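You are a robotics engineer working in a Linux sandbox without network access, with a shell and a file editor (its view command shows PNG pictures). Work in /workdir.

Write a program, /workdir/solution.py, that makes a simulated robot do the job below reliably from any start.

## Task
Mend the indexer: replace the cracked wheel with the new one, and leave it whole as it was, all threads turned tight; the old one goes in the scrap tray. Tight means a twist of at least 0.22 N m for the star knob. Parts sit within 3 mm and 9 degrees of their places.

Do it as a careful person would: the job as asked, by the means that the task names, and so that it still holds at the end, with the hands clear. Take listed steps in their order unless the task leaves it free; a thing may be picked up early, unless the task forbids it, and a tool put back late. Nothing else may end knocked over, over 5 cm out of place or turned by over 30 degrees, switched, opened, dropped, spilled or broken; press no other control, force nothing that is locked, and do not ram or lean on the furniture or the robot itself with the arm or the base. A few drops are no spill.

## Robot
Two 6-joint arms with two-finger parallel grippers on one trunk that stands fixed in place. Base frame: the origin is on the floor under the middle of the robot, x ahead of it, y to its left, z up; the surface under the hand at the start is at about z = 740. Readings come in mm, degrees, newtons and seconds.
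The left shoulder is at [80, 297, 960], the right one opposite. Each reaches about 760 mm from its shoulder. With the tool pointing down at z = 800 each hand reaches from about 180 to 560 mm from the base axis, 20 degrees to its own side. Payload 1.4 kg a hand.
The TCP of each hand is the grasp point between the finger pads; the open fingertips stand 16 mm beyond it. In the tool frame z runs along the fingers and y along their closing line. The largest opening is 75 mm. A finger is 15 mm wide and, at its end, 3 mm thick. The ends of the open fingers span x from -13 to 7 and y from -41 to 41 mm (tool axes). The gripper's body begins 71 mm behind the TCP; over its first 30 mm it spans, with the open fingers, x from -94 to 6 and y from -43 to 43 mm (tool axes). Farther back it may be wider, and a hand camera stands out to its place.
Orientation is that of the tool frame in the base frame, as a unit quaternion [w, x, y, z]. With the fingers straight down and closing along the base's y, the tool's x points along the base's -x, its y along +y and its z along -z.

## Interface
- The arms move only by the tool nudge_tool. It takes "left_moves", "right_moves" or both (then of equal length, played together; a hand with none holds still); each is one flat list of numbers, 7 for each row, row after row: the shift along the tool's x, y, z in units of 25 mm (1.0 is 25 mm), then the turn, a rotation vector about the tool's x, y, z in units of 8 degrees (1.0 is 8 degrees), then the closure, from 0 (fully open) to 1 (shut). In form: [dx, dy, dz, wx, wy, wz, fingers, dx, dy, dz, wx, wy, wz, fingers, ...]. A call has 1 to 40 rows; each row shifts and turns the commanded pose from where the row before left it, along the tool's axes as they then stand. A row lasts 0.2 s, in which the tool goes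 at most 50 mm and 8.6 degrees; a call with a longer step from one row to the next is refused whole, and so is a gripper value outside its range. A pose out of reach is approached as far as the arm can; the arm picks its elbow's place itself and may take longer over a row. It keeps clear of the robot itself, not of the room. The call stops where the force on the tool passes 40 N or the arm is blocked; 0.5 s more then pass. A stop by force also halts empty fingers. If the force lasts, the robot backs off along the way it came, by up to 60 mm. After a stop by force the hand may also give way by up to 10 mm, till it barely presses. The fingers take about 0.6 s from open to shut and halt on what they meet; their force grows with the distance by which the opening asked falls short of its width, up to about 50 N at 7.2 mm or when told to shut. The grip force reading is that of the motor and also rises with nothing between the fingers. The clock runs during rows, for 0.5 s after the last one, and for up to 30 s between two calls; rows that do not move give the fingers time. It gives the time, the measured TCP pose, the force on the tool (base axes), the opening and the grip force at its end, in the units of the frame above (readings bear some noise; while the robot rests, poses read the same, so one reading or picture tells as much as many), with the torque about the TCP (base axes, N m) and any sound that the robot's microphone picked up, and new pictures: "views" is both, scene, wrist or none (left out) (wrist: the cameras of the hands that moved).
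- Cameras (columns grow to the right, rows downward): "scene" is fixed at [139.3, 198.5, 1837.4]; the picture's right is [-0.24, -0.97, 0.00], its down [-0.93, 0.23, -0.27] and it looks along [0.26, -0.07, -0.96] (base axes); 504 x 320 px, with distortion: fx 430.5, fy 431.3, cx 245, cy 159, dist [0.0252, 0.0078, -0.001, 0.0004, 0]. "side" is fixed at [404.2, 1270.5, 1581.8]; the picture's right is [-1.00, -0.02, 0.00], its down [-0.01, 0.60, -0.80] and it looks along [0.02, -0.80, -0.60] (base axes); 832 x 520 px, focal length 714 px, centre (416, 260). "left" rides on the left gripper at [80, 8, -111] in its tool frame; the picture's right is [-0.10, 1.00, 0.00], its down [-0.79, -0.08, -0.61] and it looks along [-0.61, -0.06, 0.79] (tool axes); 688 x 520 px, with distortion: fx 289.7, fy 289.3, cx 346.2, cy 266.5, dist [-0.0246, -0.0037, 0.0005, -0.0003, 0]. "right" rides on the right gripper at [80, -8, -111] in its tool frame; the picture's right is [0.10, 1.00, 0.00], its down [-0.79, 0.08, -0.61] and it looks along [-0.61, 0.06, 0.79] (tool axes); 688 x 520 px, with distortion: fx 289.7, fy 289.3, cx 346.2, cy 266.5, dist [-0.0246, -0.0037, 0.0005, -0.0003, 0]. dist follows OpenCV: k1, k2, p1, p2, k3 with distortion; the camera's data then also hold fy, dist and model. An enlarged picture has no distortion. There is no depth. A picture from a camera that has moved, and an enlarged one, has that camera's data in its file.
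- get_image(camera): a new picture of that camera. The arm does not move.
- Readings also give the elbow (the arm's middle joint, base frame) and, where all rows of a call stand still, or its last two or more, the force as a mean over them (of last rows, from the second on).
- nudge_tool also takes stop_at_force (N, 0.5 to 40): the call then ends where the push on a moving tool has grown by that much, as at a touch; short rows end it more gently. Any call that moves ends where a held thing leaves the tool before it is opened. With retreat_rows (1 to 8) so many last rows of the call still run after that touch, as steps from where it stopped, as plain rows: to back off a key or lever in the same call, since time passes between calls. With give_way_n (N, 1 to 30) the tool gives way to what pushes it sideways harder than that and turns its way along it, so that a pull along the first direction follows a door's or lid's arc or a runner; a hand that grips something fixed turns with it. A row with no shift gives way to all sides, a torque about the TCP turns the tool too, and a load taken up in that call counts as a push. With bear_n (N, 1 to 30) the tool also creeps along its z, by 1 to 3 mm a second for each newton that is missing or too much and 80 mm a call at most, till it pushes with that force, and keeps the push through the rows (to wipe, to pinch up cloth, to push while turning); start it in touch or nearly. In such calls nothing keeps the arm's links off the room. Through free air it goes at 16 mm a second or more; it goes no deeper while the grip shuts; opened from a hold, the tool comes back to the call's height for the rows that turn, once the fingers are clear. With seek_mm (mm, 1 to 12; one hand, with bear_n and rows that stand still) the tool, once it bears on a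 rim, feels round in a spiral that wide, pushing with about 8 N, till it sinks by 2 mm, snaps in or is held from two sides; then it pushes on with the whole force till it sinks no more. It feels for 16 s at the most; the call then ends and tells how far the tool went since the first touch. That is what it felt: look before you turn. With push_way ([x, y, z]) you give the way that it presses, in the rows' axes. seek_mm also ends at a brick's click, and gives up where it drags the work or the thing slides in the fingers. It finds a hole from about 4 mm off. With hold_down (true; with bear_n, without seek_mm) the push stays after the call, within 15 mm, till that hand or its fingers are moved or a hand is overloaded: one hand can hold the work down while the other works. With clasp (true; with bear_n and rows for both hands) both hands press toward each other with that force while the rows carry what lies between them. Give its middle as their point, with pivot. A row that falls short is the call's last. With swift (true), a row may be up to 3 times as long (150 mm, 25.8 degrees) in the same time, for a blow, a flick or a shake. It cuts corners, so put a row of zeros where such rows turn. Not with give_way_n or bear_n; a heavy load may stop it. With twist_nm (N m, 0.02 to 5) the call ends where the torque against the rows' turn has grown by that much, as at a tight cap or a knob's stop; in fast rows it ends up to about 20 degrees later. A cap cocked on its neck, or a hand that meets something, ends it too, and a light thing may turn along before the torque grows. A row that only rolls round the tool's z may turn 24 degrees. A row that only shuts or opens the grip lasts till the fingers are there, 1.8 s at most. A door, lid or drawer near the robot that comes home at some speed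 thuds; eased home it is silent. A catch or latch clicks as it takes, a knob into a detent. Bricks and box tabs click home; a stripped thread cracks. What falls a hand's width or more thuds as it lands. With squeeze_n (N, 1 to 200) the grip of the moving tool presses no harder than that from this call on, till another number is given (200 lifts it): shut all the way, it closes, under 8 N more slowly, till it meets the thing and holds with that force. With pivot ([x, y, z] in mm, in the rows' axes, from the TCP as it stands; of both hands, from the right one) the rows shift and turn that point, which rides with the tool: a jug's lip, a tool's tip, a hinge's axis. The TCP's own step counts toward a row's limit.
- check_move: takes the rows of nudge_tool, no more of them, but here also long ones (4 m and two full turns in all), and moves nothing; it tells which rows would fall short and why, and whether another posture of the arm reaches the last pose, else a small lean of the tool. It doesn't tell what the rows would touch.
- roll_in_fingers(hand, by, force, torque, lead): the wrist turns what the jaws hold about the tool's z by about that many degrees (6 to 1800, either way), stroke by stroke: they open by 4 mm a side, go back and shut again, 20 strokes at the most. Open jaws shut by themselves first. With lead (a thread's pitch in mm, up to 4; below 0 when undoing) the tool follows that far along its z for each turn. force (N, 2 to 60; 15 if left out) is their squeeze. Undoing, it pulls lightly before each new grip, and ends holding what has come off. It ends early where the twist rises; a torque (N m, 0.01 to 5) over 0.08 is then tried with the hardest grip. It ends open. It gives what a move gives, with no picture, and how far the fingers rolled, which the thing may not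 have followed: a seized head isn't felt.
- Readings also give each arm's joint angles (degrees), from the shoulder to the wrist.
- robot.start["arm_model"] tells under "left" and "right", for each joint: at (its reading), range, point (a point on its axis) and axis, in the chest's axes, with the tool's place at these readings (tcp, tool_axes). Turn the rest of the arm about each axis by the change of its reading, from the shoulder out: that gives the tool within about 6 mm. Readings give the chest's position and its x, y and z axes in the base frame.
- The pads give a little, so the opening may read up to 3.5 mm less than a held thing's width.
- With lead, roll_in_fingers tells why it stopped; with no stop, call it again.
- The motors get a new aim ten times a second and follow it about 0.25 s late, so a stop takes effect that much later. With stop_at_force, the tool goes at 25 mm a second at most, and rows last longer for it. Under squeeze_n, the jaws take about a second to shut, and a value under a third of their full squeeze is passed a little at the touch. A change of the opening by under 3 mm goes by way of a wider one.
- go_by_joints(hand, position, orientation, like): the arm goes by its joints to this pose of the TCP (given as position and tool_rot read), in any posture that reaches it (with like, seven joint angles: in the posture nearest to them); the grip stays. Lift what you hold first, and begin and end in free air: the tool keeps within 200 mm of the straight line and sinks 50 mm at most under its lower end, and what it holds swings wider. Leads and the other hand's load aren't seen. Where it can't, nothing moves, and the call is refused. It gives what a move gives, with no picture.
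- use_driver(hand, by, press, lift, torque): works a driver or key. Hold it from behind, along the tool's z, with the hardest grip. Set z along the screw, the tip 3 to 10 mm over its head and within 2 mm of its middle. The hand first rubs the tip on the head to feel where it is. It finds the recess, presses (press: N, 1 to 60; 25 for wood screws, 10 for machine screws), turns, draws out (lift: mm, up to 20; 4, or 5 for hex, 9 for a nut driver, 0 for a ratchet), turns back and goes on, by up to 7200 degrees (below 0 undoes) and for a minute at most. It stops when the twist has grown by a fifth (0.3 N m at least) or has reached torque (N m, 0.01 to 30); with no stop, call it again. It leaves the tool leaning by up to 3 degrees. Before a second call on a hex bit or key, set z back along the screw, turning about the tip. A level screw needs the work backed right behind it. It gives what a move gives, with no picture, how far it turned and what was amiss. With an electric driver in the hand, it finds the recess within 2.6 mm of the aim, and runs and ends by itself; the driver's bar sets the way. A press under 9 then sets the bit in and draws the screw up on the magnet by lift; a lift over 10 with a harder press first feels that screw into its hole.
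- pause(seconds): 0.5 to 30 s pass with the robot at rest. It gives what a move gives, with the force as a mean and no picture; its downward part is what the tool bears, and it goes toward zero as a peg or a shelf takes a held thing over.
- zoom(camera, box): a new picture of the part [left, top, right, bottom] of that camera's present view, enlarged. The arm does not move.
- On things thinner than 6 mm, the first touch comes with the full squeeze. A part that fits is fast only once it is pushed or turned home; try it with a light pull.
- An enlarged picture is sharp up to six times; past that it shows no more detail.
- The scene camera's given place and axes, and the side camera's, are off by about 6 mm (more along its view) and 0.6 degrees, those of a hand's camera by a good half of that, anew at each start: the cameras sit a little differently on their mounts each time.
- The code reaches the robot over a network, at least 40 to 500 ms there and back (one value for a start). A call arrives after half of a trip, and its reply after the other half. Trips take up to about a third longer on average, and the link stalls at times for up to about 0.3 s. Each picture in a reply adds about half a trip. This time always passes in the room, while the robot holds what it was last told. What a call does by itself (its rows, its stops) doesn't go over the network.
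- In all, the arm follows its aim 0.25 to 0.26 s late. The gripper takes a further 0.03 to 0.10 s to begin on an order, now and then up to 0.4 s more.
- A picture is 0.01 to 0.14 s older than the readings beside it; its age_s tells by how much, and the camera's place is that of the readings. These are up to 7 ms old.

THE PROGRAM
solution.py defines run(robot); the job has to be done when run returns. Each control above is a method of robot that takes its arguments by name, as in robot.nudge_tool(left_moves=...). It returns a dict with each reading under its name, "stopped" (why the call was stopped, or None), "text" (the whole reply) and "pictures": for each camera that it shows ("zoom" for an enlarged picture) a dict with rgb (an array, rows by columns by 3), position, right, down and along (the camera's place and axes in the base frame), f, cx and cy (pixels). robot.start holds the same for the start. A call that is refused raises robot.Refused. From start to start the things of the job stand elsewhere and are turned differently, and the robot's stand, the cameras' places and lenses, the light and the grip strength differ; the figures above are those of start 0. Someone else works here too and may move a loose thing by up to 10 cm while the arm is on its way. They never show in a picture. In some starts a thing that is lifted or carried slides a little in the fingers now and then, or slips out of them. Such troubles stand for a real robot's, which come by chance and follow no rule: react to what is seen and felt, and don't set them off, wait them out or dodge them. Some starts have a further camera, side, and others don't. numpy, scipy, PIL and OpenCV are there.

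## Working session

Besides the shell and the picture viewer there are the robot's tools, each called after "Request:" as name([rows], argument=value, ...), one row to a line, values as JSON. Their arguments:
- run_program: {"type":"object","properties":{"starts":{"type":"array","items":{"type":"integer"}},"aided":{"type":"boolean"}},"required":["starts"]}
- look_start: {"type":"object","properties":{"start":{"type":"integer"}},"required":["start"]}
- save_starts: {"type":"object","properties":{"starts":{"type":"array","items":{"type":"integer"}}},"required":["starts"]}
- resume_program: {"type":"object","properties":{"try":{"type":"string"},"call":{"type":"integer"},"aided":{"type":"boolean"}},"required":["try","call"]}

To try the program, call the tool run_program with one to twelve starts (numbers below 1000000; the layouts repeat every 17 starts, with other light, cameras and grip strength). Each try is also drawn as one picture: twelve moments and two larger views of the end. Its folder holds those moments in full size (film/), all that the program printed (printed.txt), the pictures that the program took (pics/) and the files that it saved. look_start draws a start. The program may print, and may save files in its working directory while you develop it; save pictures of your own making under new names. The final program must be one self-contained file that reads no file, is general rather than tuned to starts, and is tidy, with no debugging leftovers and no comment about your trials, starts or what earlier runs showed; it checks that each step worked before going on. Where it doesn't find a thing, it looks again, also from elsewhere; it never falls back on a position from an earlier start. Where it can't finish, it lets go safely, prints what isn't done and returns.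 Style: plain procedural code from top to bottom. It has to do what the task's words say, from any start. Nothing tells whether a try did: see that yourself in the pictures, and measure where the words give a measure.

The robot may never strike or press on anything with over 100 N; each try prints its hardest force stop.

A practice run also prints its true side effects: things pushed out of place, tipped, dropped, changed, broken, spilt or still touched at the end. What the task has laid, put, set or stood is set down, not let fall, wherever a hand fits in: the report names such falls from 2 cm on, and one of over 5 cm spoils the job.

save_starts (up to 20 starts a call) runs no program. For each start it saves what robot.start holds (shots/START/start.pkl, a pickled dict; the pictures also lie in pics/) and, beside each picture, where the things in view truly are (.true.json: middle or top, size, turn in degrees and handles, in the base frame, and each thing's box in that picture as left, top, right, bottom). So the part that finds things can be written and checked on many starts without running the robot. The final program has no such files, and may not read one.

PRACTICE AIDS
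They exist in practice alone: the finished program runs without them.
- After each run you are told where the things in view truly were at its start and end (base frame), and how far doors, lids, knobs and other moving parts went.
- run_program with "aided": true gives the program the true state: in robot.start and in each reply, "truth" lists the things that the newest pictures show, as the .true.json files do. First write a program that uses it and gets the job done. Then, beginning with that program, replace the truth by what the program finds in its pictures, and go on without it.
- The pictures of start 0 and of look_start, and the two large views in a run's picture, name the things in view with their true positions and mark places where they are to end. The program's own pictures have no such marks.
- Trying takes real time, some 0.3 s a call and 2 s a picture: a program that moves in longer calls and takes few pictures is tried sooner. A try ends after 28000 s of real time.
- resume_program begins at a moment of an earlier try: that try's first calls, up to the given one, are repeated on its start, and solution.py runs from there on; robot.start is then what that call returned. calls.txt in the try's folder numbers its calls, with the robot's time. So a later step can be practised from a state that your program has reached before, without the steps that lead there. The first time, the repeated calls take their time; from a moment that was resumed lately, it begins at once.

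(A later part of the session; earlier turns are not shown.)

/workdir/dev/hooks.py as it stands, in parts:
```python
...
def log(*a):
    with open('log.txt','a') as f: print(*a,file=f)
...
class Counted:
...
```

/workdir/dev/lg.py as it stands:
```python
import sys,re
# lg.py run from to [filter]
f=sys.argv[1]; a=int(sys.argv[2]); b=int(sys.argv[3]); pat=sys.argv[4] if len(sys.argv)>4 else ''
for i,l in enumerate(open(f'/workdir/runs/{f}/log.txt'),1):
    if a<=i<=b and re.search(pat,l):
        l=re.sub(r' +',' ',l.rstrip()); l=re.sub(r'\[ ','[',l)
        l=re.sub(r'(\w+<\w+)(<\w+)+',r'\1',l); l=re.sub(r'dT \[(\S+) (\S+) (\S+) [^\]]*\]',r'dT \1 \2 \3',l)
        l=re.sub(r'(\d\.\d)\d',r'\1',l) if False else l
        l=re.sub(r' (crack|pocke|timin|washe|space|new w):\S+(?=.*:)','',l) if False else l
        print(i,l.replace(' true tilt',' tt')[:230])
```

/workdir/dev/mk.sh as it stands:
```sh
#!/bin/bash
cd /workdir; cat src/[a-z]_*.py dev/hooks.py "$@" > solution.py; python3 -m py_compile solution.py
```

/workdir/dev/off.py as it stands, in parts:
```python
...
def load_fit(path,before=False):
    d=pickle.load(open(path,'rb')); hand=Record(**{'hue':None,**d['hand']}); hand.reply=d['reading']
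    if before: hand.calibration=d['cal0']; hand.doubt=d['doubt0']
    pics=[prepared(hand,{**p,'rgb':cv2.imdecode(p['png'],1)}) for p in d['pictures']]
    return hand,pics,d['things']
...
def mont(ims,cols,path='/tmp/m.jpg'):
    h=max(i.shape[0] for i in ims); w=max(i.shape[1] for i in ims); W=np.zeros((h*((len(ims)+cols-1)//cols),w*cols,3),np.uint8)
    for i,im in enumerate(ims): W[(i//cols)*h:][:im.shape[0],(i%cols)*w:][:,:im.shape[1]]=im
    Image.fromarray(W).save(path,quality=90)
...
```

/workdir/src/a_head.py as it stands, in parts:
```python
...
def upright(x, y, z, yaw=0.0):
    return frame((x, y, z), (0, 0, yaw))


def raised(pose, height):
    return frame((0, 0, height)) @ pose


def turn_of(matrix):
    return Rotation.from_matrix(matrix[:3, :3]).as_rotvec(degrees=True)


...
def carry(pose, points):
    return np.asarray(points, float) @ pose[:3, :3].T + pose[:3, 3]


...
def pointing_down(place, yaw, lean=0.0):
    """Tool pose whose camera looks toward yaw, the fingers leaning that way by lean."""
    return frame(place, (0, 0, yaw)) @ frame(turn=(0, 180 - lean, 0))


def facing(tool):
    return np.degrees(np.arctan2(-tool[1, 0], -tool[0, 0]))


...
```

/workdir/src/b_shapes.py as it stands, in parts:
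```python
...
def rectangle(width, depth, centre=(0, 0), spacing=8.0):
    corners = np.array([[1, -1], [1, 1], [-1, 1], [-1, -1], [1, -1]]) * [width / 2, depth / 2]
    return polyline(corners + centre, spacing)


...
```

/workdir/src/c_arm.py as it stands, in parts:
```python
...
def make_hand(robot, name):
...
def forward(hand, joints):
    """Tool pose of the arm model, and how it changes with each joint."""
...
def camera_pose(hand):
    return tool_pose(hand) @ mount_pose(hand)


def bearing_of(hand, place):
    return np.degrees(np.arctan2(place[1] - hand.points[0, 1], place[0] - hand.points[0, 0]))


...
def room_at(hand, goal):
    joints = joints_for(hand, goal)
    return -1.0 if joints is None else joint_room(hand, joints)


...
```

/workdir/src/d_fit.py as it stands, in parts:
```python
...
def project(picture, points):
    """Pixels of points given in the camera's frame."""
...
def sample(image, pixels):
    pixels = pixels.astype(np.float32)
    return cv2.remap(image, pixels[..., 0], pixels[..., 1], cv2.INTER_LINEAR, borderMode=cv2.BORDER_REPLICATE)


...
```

```bash
cd /workdir && python3 dev/lg.py 013_start13 237 275; python3 - <<'E'
exec(open('/workdir/dev/off.py').read())
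ims=[]
for n in (60,66,70,74):
    h,p,t=load_fit(f'runs/013_start0/fit{n:03d}.pkl'); ims.append(p[0]['rgb'])
mont(ims,2)
E
```

```text
237 ===== scrapping the cracked wheel cpu 71
238 c260 t=462.0 l travel<go_over [189.4 108. 1003.6] yaw -59 lean 7.3 F [-0.2, -1.6, -0.9] Tz -0.07 gap 46.7 left hand out of reach, approached as far as the arm can: row 1 (row 1: joint 4 at its end (1 is at the shoulder); short by 
239 c261 t=465.8 r travel<go_over [323.3 -44.5 964.1] yaw 45 lean 0.6 F [-4.3, -6.8, -3.2] Tz 0.04 gap 75.2 right hand out of reach, approached as far as the arm can: row 15 (row 15: the arm would meet the other arm; short by 19.0 mm 
240 c262 t=466.9 r set_gap<wake [322.9 -44.7 964.2] yaw 45 lean 0.6 F [-4.2, -6.8, -3.7] Tz 0.04 gap 75.2
241  fit55 calibrate_camera<wake dT 0. 0. 0. finge:0.94/68 [322.9 -44.7 964.2 -135.48 179.38] in [0. 0. 0.]
242  fit56 lock_on<wake dT -7.05 -8.99 4.3 index:0.57/108 [358.09 27.35 740. -139.81 0. ] ERR [0.1 1.3 0.5] 1.2 tt 0
243  fit57 lock_on<wake dT 3.72 3.78 -3.52 index:0.78/143 crack:0.78/153 [358.09 27.35 740. -139.81 0. ] ERR [0.1 1.3 0.5] 1.2 tt 0
244 c265 t=472.5 r travel<go_over [350.7 -38.9 947.3] yaw 87 lean 3.9 F [-2.6, -4.9, -0.8] Tz -0.09 gap 75.2 right hand out of reach, approached as far as the arm can: row 9 (row 9: the arm would meet the other arm; short by 5.0 mm an
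245 c266 t=473.8 r set_gap<pick [351.3 -38.4 946.9] yaw 87 lean 3.7 F [-3.9, -7.4, -1.8] Tz -0.08 gap 51.8
246 c267 t=474.9 r move<pick [351.3 -38.3 946.9] yaw 87 lean 3.7 F [-2.9, -6.4, -2.0] Tz -0.04 gap 51.8 right hand out of reach, approached as far as the arm can: row 1 (row 1: the arm would meet the other arm; short by 8.0 mm and 8.0
247  fit58 look<pick dT -0.13 -0.35 0.22 crack:0.80/302 index:0.78/280 [358.02 27.24 790.52 -139.77 0.08] ERR [-0.1 -0.1 1. ] 0.0 tt 0
248 c270 t=477.6 r travel<go_over [351.3 -38.4 947.2] yaw 87 lean 3.9 F [-3.4, -6.0, -1.4] Tz -0.04 gap 51.8 right hand out of reach, approached as far as the arm can: row 1 (row 1: the arm would meet the other arm; short by 12.0 mm a
249 c271 t=478.6 r set_gap<pick [351.3 -38.3 947.3] yaw 87 lean 3.9 F [-3.9, -5.9, -2.2] Tz -0.04 gap 51.8
250 c272 t=479.6 r move<pick [351.4 -38.2 947.4] yaw 87 lean 4.0 F [-4.6, -6.7, -1.3] Tz -0.08 gap 51.8 right hand out of reach, approached as far as the arm can: row 1 (row 1: the arm would meet the other arm; short by 8.0 mm and 8.0
251  fit59 look<pick dT -0.16 -0.09 -0.23 crack:0.80/301 index:0.77/277 [358.05 27.2 790.54 -139.79 0.07] ERR [-0.1 -0.1 1. ] 0.0 tt 0
252 c275 t=482.2 r travel<go_over [351.4 -38.2 947.3] yaw 87 lean 3.9 F [-3.6, -6.0, -1.8] Tz -0.02 gap 51.8 right hand out of reach, approached as far as the arm can: row 1 (row 1: the arm would meet the other arm; short by 13.0 mm a
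253 c276 t=483.2 r set_gap<pick [351.3 -38.1 947.3] yaw 87 lean 3.9 F [-4.2, -5.9, -1.0] Tz -0.05 gap 51.8
254 c277 t=484.3 r move<pick [351.4 -38.1 947.3] yaw 87 lean 3.9 F [-2.5, -5.8, -2.1] Tz -0.04 gap 51.8 right hand out of reach, approached as far as the arm can: row 1 (row 1: the arm would meet the other arm; short by 8.0 mm and 8.0
255  fit60 look<pick dT 0.08 0.15 0.1 crack:0.79/297 index:0.77/277 [358.04 27.19 790.52 -139.76 0.07] ERR [-0.1 -0.1 1. ] 0.0 tt 0
256 c280 t=487.0 r travel<go_over [351.6 -37.7 947.5] yaw 87 lean 3.9 F [-3.7, -6.3, -1.4] Tz -0.09 gap 51.8 right hand out of reach, approached as far as the arm can: row 1 (row 1: the arm would meet the other arm; short by 13.0 mm a
257 c281 t=488.0 r set_gap<pick [351.7 -37.6 947.5] yaw 87 lean 3.9 F [-3.0, -5.6, -0.6] Tz -0.08 gap 51.8
258 c282 t=489.1 r move<pick [351.7 -37.5 947.5] yaw 87 lean 3.9 F [-2.6, -5.4, -0.8] Tz -0.04 gap 51.8 right hand out of reach, approached as far as the arm can: row 1 (row 1: the arm would meet the other arm; short by 8.0 mm and 8.0
259  fit61 look<pick dT 0.21 -0.14 -0.02 crack:0.80/301 index:0.78/279 [358.02 27.14 790.63 -139.81 0. ] ERR [-0.1 -0.2 1.1] 0.0 tt 0
260 TROUBLE the cracked wheel does not stay in one place
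261 c285 t=520.9 l travel<go_over [181.2 110.8 1008.1] yaw -60 lean 7.8 F [2.2, -3.6, 2.4] Tz -0.01 gap 46.7 left hand out of reach, approached as far as the arm can: row 1 (row 1: joint 4 at its end (1 is at the shoulder); short by 2
262 c286 t=523.7 r travel<go_over [304.5 -31.2 997.4] yaw 35 lean 5.8 F [2.8, 2.4, 1.0] Tz 0.07 gap 51.8 right hand out of reach, approached as far as the arm can: row 7 (row 7: joint 4 at its end (1 is at the shoulder); short by 5.0 
263 c287 t=524.7 r set_gap<pick [303.5 -30.1 998.1] yaw 34 lean 5.9 F [3.5, 2.8, 0.8] Tz 0.02 gap 51.8
264 c288 t=526.0 r move<pick [301.2 -25.9 998.5] yaw 27 lean 6.0 F [1.3, 1.2, -1.9] Tz 0.05 gap 51.8 right hand out of reach, approached as far as the arm can: row 2 (row 2: joint 4 at its end (1 is at the shoulder); short by 9.0 mm a
265  fit62 look<pick dT -0.99 1.68 -0.33 crack:0.83/335 index:0.83/282 [358.01 27.49 790.07 -139.81 0.14] ERR [-0.1 0.1 0.6] 0.0 tt 0
266 c291 t=529.2 r travel<go_over [299.3 -21.7 998.8] yaw 23 lean 5.9 F [1.1, 1.7, -1.5] Tz 0.07 gap 51.8 right hand out of reach, approached as far as the arm can: row 1 (row 1: joint 4 at its end (1 is at the shoulder); short by 7.0
267 c292 t=530.2 r set_gap<pick [299.2 -21.3 998.9] yaw 22 lean 5.9 F [1.2, 0.9, -0.9] Tz 0.01 gap 51.8
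268 c293 t=531.6 r move<pick [298.9 -16.6 1004.4] yaw 12 lean 6.9 F [1.1, 1.6, -0.9] Tz 0.03 gap 51.8 right hand out of reach, approached as far as the arm can: row 2 (row 2: joint 4 at its end (1 is at the shoulder); short by 6.0 mm 
269  fit63 look<pick dT 0.21 0.81 0.39 crack:0.82/325 index:0.79/287 [357.95 27.35 790.25 -139.77 0.28] ERR [-0.2 -0. 0.8] 0.0 tt 0
270 c297 t=536.2 r travel<go_over [303.9 -26.8 1003.3] yaw 20 lean 7.8 F [5.2, 5.8, 3.0] Tz -0.05 gap 51.8
271 c298 t=537.2 r set_gap<pick [304.3 -26.9 1003.6] yaw 20 lean 7.9 F [4.4, 5.3, 3.4] Tz -0.03 gap 51.8
272 c299 t=539.0 r move<pick [304. -19.7 1012.5] yaw -2 lean 7.9 F [-1.2, -2.7, -3.2] Tz 0.16 gap 51.8 right hand out of reach, approached as far as the arm can: row 4 (row 4: the arm would meet the other arm; short by 7.0 mm and 8.0 
273  fit64 look<pick dT -0.06 0.54 0.08 crack:0.85/332 index:0.81/300 [357.88 27.26 790.38 -139.84 0.32] ERR [-0.3 -0.1 0.9] -0.0 tt 0
274 c303 t=544.3 r travel<go_over [330.5 -45.7 997.1] yaw 33 lean 10.0 F [3.5, 4.4, 2.6] Tz -0.08 gap 51.8
275 c304 t=545.3 r set_gap<pick [330.9 -46.1 997.1] yaw 33 lean 10.0 F [2.0, 4.8, 2.1] Tz -0.06 gap 51.8
```

View /tmp/m.jpg

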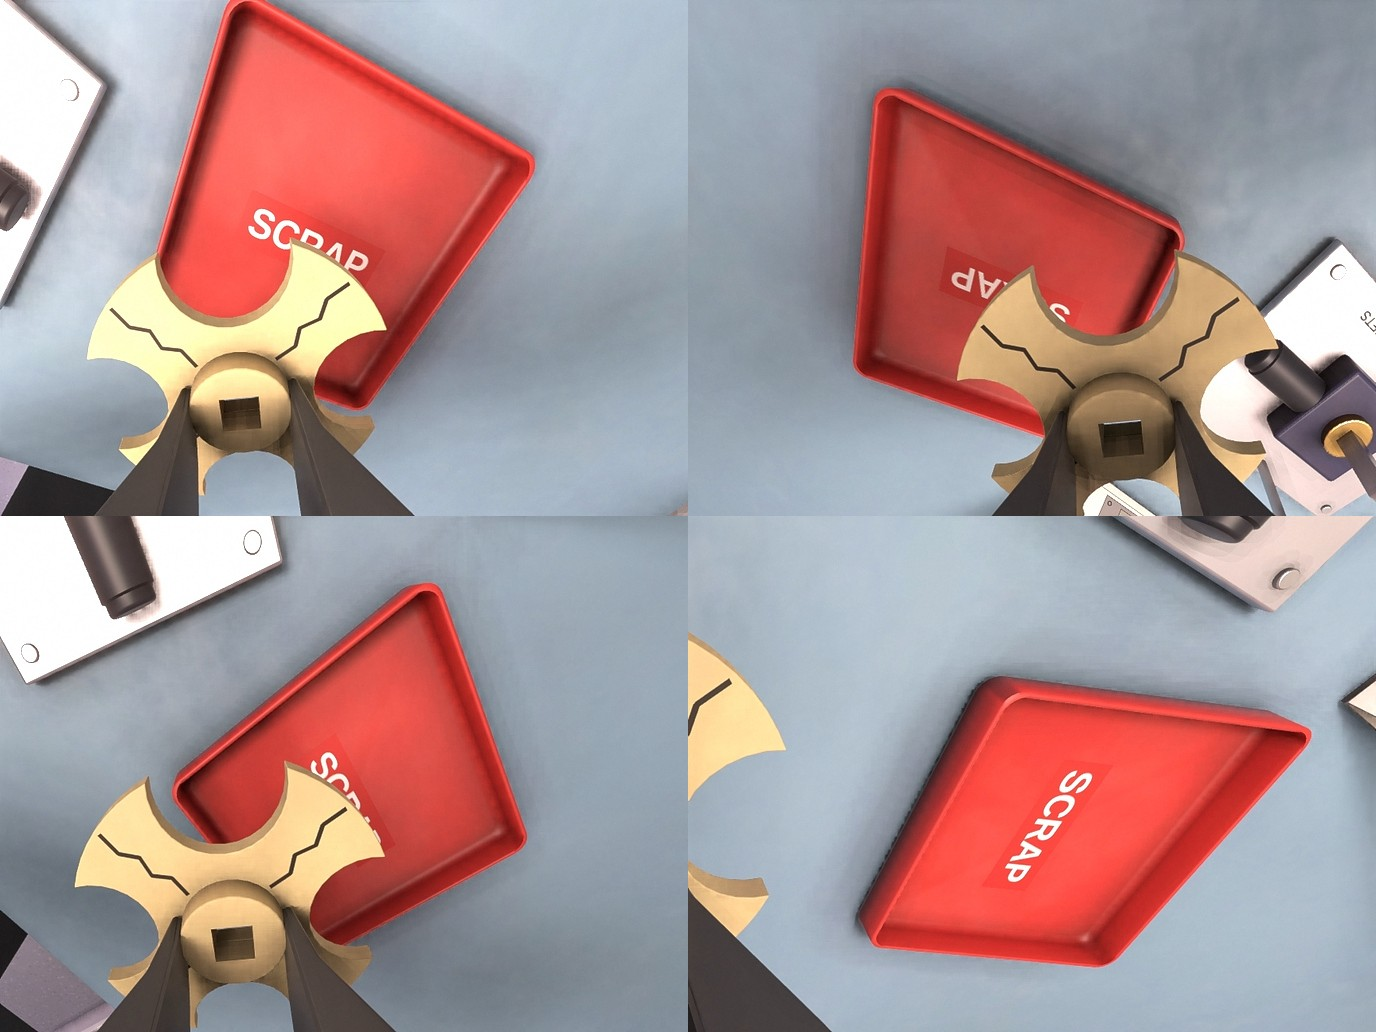

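```bash
cd /workdir && python3 dev/lg.py 013_start13 215 237; sed -n 238p runs/013_start13/log.txt;  grep -c "out of reach" runs/013_start*/log.txt; grep "out of reach" runs/013_start0/log.txt | cut -c1-420 | head -8; sed -n 258,262p runs/013_start13/calls.txt | cut -c1-300; sed -n 276,280p runs/013_start0/calls.txt | cut -c1-200
```

```text
215  fit49 look<pick dT -0.8 0.12 -0.7 space:0.87/117 index:0.87/175 crack:0.91/223 [358.42 27.71 808.22 -139.81 0.5 ] ERR [0.4 0.4 -0.8] 0.0 tt 0
216 c240 t=402.7 l move<settle [358.3 28.8 824.1] yaw 40 lean 0.1 F [-0.8, -0.9, 2.0] Tz -0.06 gap 46.6
217 c241 t=404.5 l set_gap<grasp [358.5 28.7 823.6] yaw 40 lean 0.0 F [0.9, -0.8, 3.6] Tz -0.01 gap 27.8
218 c242 t=407.8 l move<rise [358.6 28.9 911.7] yaw 40 lean 0.2 F [-0.6, -0.1, -2.2] Tz -0.03 gap 27.8
219  fit50 look<check_load dT -0.67 0.44 0.13 space:0.92/111 index:0.81/229 crack:0.84/223 [357.03 28.61 896.36 -139.77 0.82] in [1.15 -0.03 15.44] ERR [1.1 0.3 0.4] 0.0 tt 0
220 c245 t=414.0 l travel<go_over [201.4 82.8 914.2] yaw -59 lean 0.8 F [2.4, -3.0, 1.3] Tz 0.05 gap 27.8
221 c247 t=416.7 l move<set_down [198.5 87.6 811.9] yaw -60 lean 0.5 F [0.0, -0.8, 1.5] Tz 0.07 gap 27.8 left hand out of reach, approached as far as the arm can: row 6 (row 6: the arm would meet the robot's body; short by 10.0 mm and
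222  fit51 look<set_down dT -0.01 -0. 0.02 space:0.87/105 [197.63 88.84 796.95 119.92 0.8 ] in [1.39 -0.05 15.02] ERR [-4.1 2.7 1. ] 0.0 tt 0
223 c250 t=419.2 l move<set_down [190.5 101.3 820.6] yaw -60 lean 3.8 F [0.9, -1.5, -1.1] Tz 0.01 gap 27.8 left hand out of reach, approached as far as the arm can: row 3 (row 3: the arm would meet the robot's body; short by 5.0 mm an
224 c251 t=423.4 l move<set_down [191.7 99.6 838. ] yaw -60 lean 3.5 F [0.1, -0.6, 1.1] Tz 0.0 gap 27.8 left hand out of reach, approached as far as the arm can: row 16 (row 16: the arm would meet the robot's body; short by 3.0 mm and
225 c252 t=424.6 l let_go<set_down [195.6 97.4 917.1] yaw -59 lean 3.2 F [-1.7, -0.7, -0.2] Tz -0.04 gap 27.8
226 c253 t=425.8 l set_gap<let_go [187.7 108. 921. ] yaw -59 lean 6.6 F [0.7, -1.5, -1.2] Tz -0.04 gap 46.7 heard: thud
227 c254 t=427.2 l move<set_down [190.9 105.5 998.5] yaw -59 lean 6.9 F [-0.5, 0.2, -1.9] Tz -0.08 gap 46.7 left hand out of reach, approached as far as the arm can: row 3 (row 3: joint 4 at its end (1 is at the shoulder); short by 17
228  fit52 look<set_down dT -0.12 -0.18 0.02 space:0.08/12 [195.36 100.2 740.03 120.57 0. ] ERR [15.8 -36.8 0. ] 0.0 tt 180
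229  fit53 look<set_down dT 0.15 0.09 -0. space:0.12/19 [197.35 106.33 739.96 120.57 0.01] ERR [17.9 -30.7 -0. ] 0.0 tt 180
230  sightings spacer 742.0 0.72@[181. 129.] 0.41@[347. 262.] 0.38@[420. 32.]
231  sightings spacer 848.0 0.49@[289. -2.] 0.34@[351. 74.] 0.30@[374. 71.]
232  sightings spacer 809.0 0.45@[308. -30.] 0.42@[378. 62.] 0.41@[406. 54.]
233  sightings spacer 784.0 0.44@[395. 52.] 0.42@[428. 44.] 0.41@[321. -49.]
234  sightings spacer 753.0 0.40@[416. 40.] 0.39@[454. 31.] 0.36@[335. -70.]
235  fit54 look<sight dT -0.12 -0.31 1.49 space:0.79/126 [181.47 130.19 738.05 -0. 0.01] ERR [2.6 -6.5 -1.9] 0.0 tt 180
236 STATE 6 call 259
237 ===== scrapping the cracked wheel cpu 71
c260 t=462.0 l travel<go_over<stand_by<take_over [ 189.4  108.  1003.6] yaw -59 lean 7.3 F [-0.2, -1.6, -0.9] Tz -0.07 gap 46.7  left hand out of reach, approached as far as the arm can: row 1 (row 1: joint 4 at its end (1 is at the shoulder); short by 29.0 mm and 6.0 degrees)
runs/013_start0/log.txt:0
runs/013_start13/log.txt:50
258 430.4 s zoom
259 430.9 s get_image
260 462.0 s nudge_tool
261 465.8 s nudge_tool
262 466.9 s nudge_tool
276 437.2 s get_image
277 448.6 s nudge_tool
278 455.8 s nudge_tool
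279 458.2 s nudge_tool
280 459.1 s nudge_tool
```

```bash
cd /workdir && cat > /tmp/t3.py <<'E'
exec(open('/workdir/dev/off.py').read())
# frame offset from log: estimated base vs true
Bt=upright(424,162,740,-104); Be=upright(424.75,161.85,740,-103.38)
T=Be@inv(Bt)@upright(449,-80,740,-88)
ims=[]
for n in (60,66,70,74):
    h,p,t=load_fit(f'runs/013_start0/fit{n:03d}.pkl'); pic=p[1]
    # rectify at rim height
    for z in (28,):
        g=np.stack(np.meshgrid(np.arange(-110,110,.4),np.arange(-110,110,.4)),-1)
        P=carry(T,np.insert(g,2,z,axis=-1)); px=project(pic,carry(inv(camera_pose(h)),P)); im=sample(pic['rgb'],px).copy()
        for a in (85,):
            q=int((110-a)/.4); cv2.rectangle(im,(q,q),(550-q,550-q),(0,255,0),1)
        ims.append(im)
mont(ims,4)
E
python3 /tmp/t3.py
cat > dev/e9.py <<'E'
def run(robot):
    L=make_hand(Counted(robot),'left')
    def ask(goal):
        pose=forward(L,L.aim)[0]; rows=[]
        for g in (raised(goal,950-goal[2,3]),goal):
            step=inv(pose)@g; rows+=[*step[:3,3]/25,*turn_of(step)/8,0]; pose=g
        t=robot.check_move(left_moves=[float(v) for v in rows])['text']; return t
    log(ask(pointing_down((198,88,760),-60)))
    log(ask(pointing_down((298,88,760),-60)))
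    for y in (0,100,200,300,450,600):
        for rel in (-90,-45,0,45,90):
            out=[]
            for lean in (0,16):
                lo,hi=120,340
                for _ in range(5):
                    x=(lo+hi)/2; g=pointing_down((x,y,755),bearing_of(L,(x,y))+rel,lean)
                    t=ask(g)
                    if 'short' in t and 'row 2' in t: lo=x; why=t
                    else: hi=x
                g=pointing_down((hi,y,755),bearing_of(L,(hi,y))+rel,lean)
                out.append(f"x {hi:.0f} facing {facing(g):.0f} room {room_at(L,g):.0f} {'body' if 'body' in why else why[-90:]}")
            log(y,rel,*out,sep=' | ')
E
dev/mk.sh dev/e9.py
```

```text
(no output)
```

Request:
run_program(starts=[0], aided=true)

```text
start 0: the program crashed; ended at 3 s after 12 calls; force stops 0; side effects: none; picture: runs/014_start0/film.png
truly, at the start (base frame, mm): indexer base middle [424.0, 162.0, 806.0], turned -104.0 degrees; new wheel middle [401.0, 530.0, 753.0], turned -135.0 degrees; pocket wheel middle [424.0, 162.0, 830.0], turned -104.0 degrees; timing cam middle [424.0, 162.0, 845.0], turned -104.0 degrees; clamp washer middle [424.0, 162.0, 854.0], turned -104.0 degrees; star knob middle [424.0, 162.0, 867.0], turned -104.0 degrees; cracked wheel middle [424.0, 162.0, 799.0], turned -104.0 degrees; scrap tray top [449.0, -80.0, 744.0], turned -88.0 degrees; scrap tray middle [449.0, -80.0, 754.0], turned -88.0 degrees; spares tray middle [426.0, 502.0, 745.0], turned -100.0 degrees
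truly, at the end (base frame, mm): indexer base middle [424.0, 162.0, 806.0], turned -104.0 degrees; new wheel middle [401.0, 530.0, 753.0], turned -135.0 degrees; pocket wheel middle [424.0, 162.0, 830.0], turned -104.0 degrees; timing cam middle [424.0, 162.0, 845.0], turned -104.0 degrees; clamp washer middle [424.0, 162.0, 854.0], turned -104.0 degrees; star knob middle [424.0, 162.0, 867.0], turned -104.0 degrees; cracked wheel middle [424.0, 162.0, 799.0], turned -104.0 degrees; scrap tray top [449.0, -80.0, 744.0], turned -88.0 degrees; scrap tray middle [449.0, -80.0, 754.0], turned -88.0 degrees; spares tray middle [426.0, 502.0, 745.0], turned -100.0 degrees
Traceback (most recent call last):
  File "solution.py", line 1564, in run
    log(y,rel,*out,sep=' | ')
    ~~~^^^^^^^^^^^^^^^^^^^^^^
TypeError: log() got an unexpected keyword argument 'sep'
```

```bash
cd /workdir && cat runs/014_start0/log.txt; sed -i "s/log(y,rel,\*out,sep=' | ')/log(y,rel,' | '.join(out))/; s/lo,hi=120,340/lo,hi,why=120,340,''/" dev/e9.py; dev/mk.sh dev/e9.py
```

```text
left hand would fall short: row 2 (row 2: the arm would meet the robot's body; short by 118.0 mm and 0.0 degrees; no clear posture reaches the last pose from here; it does with the tool turned by [-15.0, 26.0, 0.0] degrees about the base axes)
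every row is in reach
```

View /tmp/m.jpg

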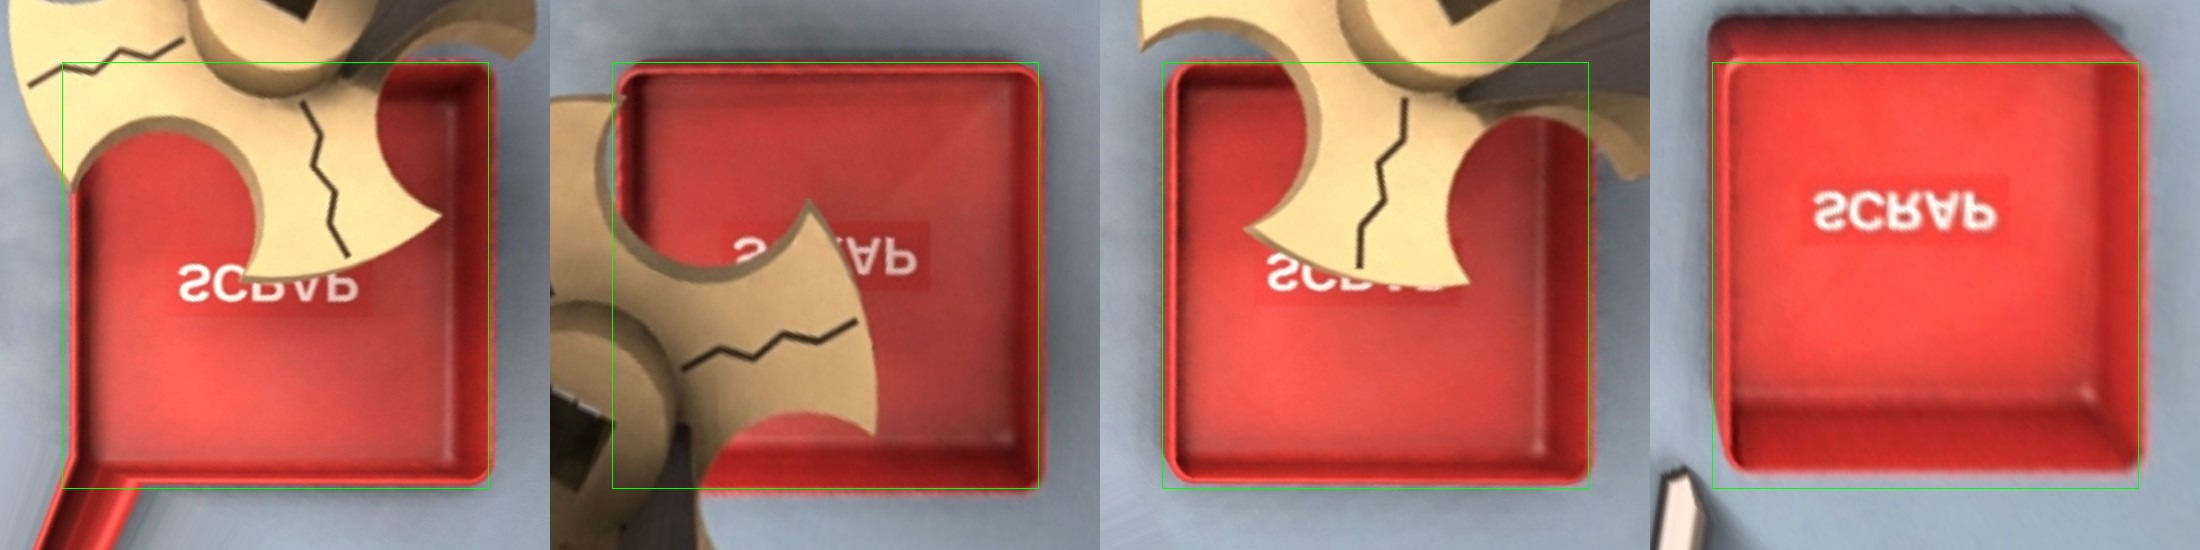

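Request:
run_program(starts=[0], aided=true)

```text
start 0: the program ran to its end; ended at 78 s after 302 calls; force stops 0; side effects: none; picture: runs/015_start0/film.png
truly, at the start (base frame, mm): indexer base middle [424.0, 162.0, 806.0], turned -104.0 degrees; new wheel middle [401.0, 530.0, 753.0], turned -135.0 degrees; pocket wheel middle [424.0, 162.0, 830.0], turned -104.0 degrees; timing cam middle [424.0, 162.0, 845.0], turned -104.0 degrees; clamp washer middle [424.0, 162.0, 854.0], turned -104.0 degrees; star knob middle [424.0, 162.0, 867.0], turned -104.0 degrees; cracked wheel middle [424.0, 162.0, 799.0], turned -104.0 degrees; scrap tray top [449.0, -80.0, 744.0], turned -88.0 degrees; scrap tray middle [449.0, -80.0, 754.0], turned -88.0 degrees; spares tray middle [426.0, 502.0, 745.0], turned -100.0 degrees
truly, at the end (base frame, mm): indexer base middle [424.0, 162.0, 806.0], turned -104.0 degrees; new wheel middle [401.0, 530.0, 753.0], turned -135.0 degrees; pocket wheel middle [424.0, 162.0, 830.0], turned -104.0 degrees; timing cam middle [424.0, 162.0, 845.0], turned -104.0 degrees; clamp washer middle [424.0, 162.0, 854.0], turned -104.0 degrees; star knob middle [424.0, 162.0, 867.0], turned -104.0 degrees; cracked wheel middle [424.0, 162.0, 799.0], turned -104.0 degrees; scrap tray top [449.0, -80.0, 744.0], turned -88.0 degrees; scrap tray middle [449.0, -80.0, 754.0], turned -88.0 degrees; spares tray middle [426.0, 502.0, 745.0], turned -100.0 degrees
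```

```bash
cd /workdir && tail -n +3 runs/015_start0/log.txt | cut -c1-200
```

```text
0 -90 x 278 facing -144 room 31 body | x 264 facing -146 room 26 body
0 -45 x 251 facing -103 room 29 body | x 251 facing -103 room 34 body
0 0 x 223 facing -61 room 30 body | x 230 facing -60 room 36 body
0 45 x 196 facing -21 room 32 body | x 299 facing -6 room 32 body
0 90 x 196 facing 24 room 35 body | x 285 facing 37 room 26 body
100 -90 x 278 facing -133 room 35 body | x 264 facing -134 room 26 body
100 -45 x 237 facing -94 room 38 body | x 237 facing -94 room 34 body
100 0 x 216 facing -52 room 38 body | x 258 facing -45 room 36 body
100 45 x 189 facing -12 room 39 body | x 299 facing 5 room 38 body
100 90 x 209 facing 37 room 35 body | x 271 facing 47 room 26 body
200 -90 x 264 facing -116 room 29 body | x 258 facing -117 room 26 body
200 -45 x 230 facing -75 room 29 body | x 237 facing -74 room 19 body
200 0 x 209 facing -34 room 27 body | x 285 facing -24 room 27 body
200 45 x 196 facing 9 room 22 body | x 292 facing 22 room 30 body
200 90 x 223 facing 59 room 21 body | x 251 facing 62 room 26 body
300 -90 x 230 facing -90 room 16 body | x 230 facing -90 room 15 body
300 -45 x 216 facing -45 room 19 body | x 258 facing -45 room 17 body
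300 0 x 230 facing 0 room 25 body | x 299 facing 0 room 25 body
300 45 x 216 facing 45 room 19 body | x 271 facing 45 room 21 body
300 90 x 230 facing 90 room 16 body | x 230 facing 90 room 15 body
450 -90 x 216 facing -46 room 27 body | x 230 facing -49 room 26 body
450 -45 x 168 facing 9 room 26 body | x 196 facing 3 room 19 body
450 0 x 168 facing 54 room 29 body | x 285 facing 34 room 33 body
450 45 x 168 facing 99 room 26 body | x 230 facing 86 room 24 body
450 90 x 237 facing 130 room 30 body | x 237 facing 130 room 26 body
600 -90 x 127 facing -13 room 35  | x 127 facing -13 room 26 
600 -45 x 127 facing 32 room 34  | x 127 facing 32 room 39 
600 0 x 127 facing 77 room 33  | x 127 facing 77 room 39 
600 45 x 127 facing 122 room 34  | x 127 facing 122 room 39 
600 90 x 127 facing 167 room 35  | x 127 facing 167 room 26 
```

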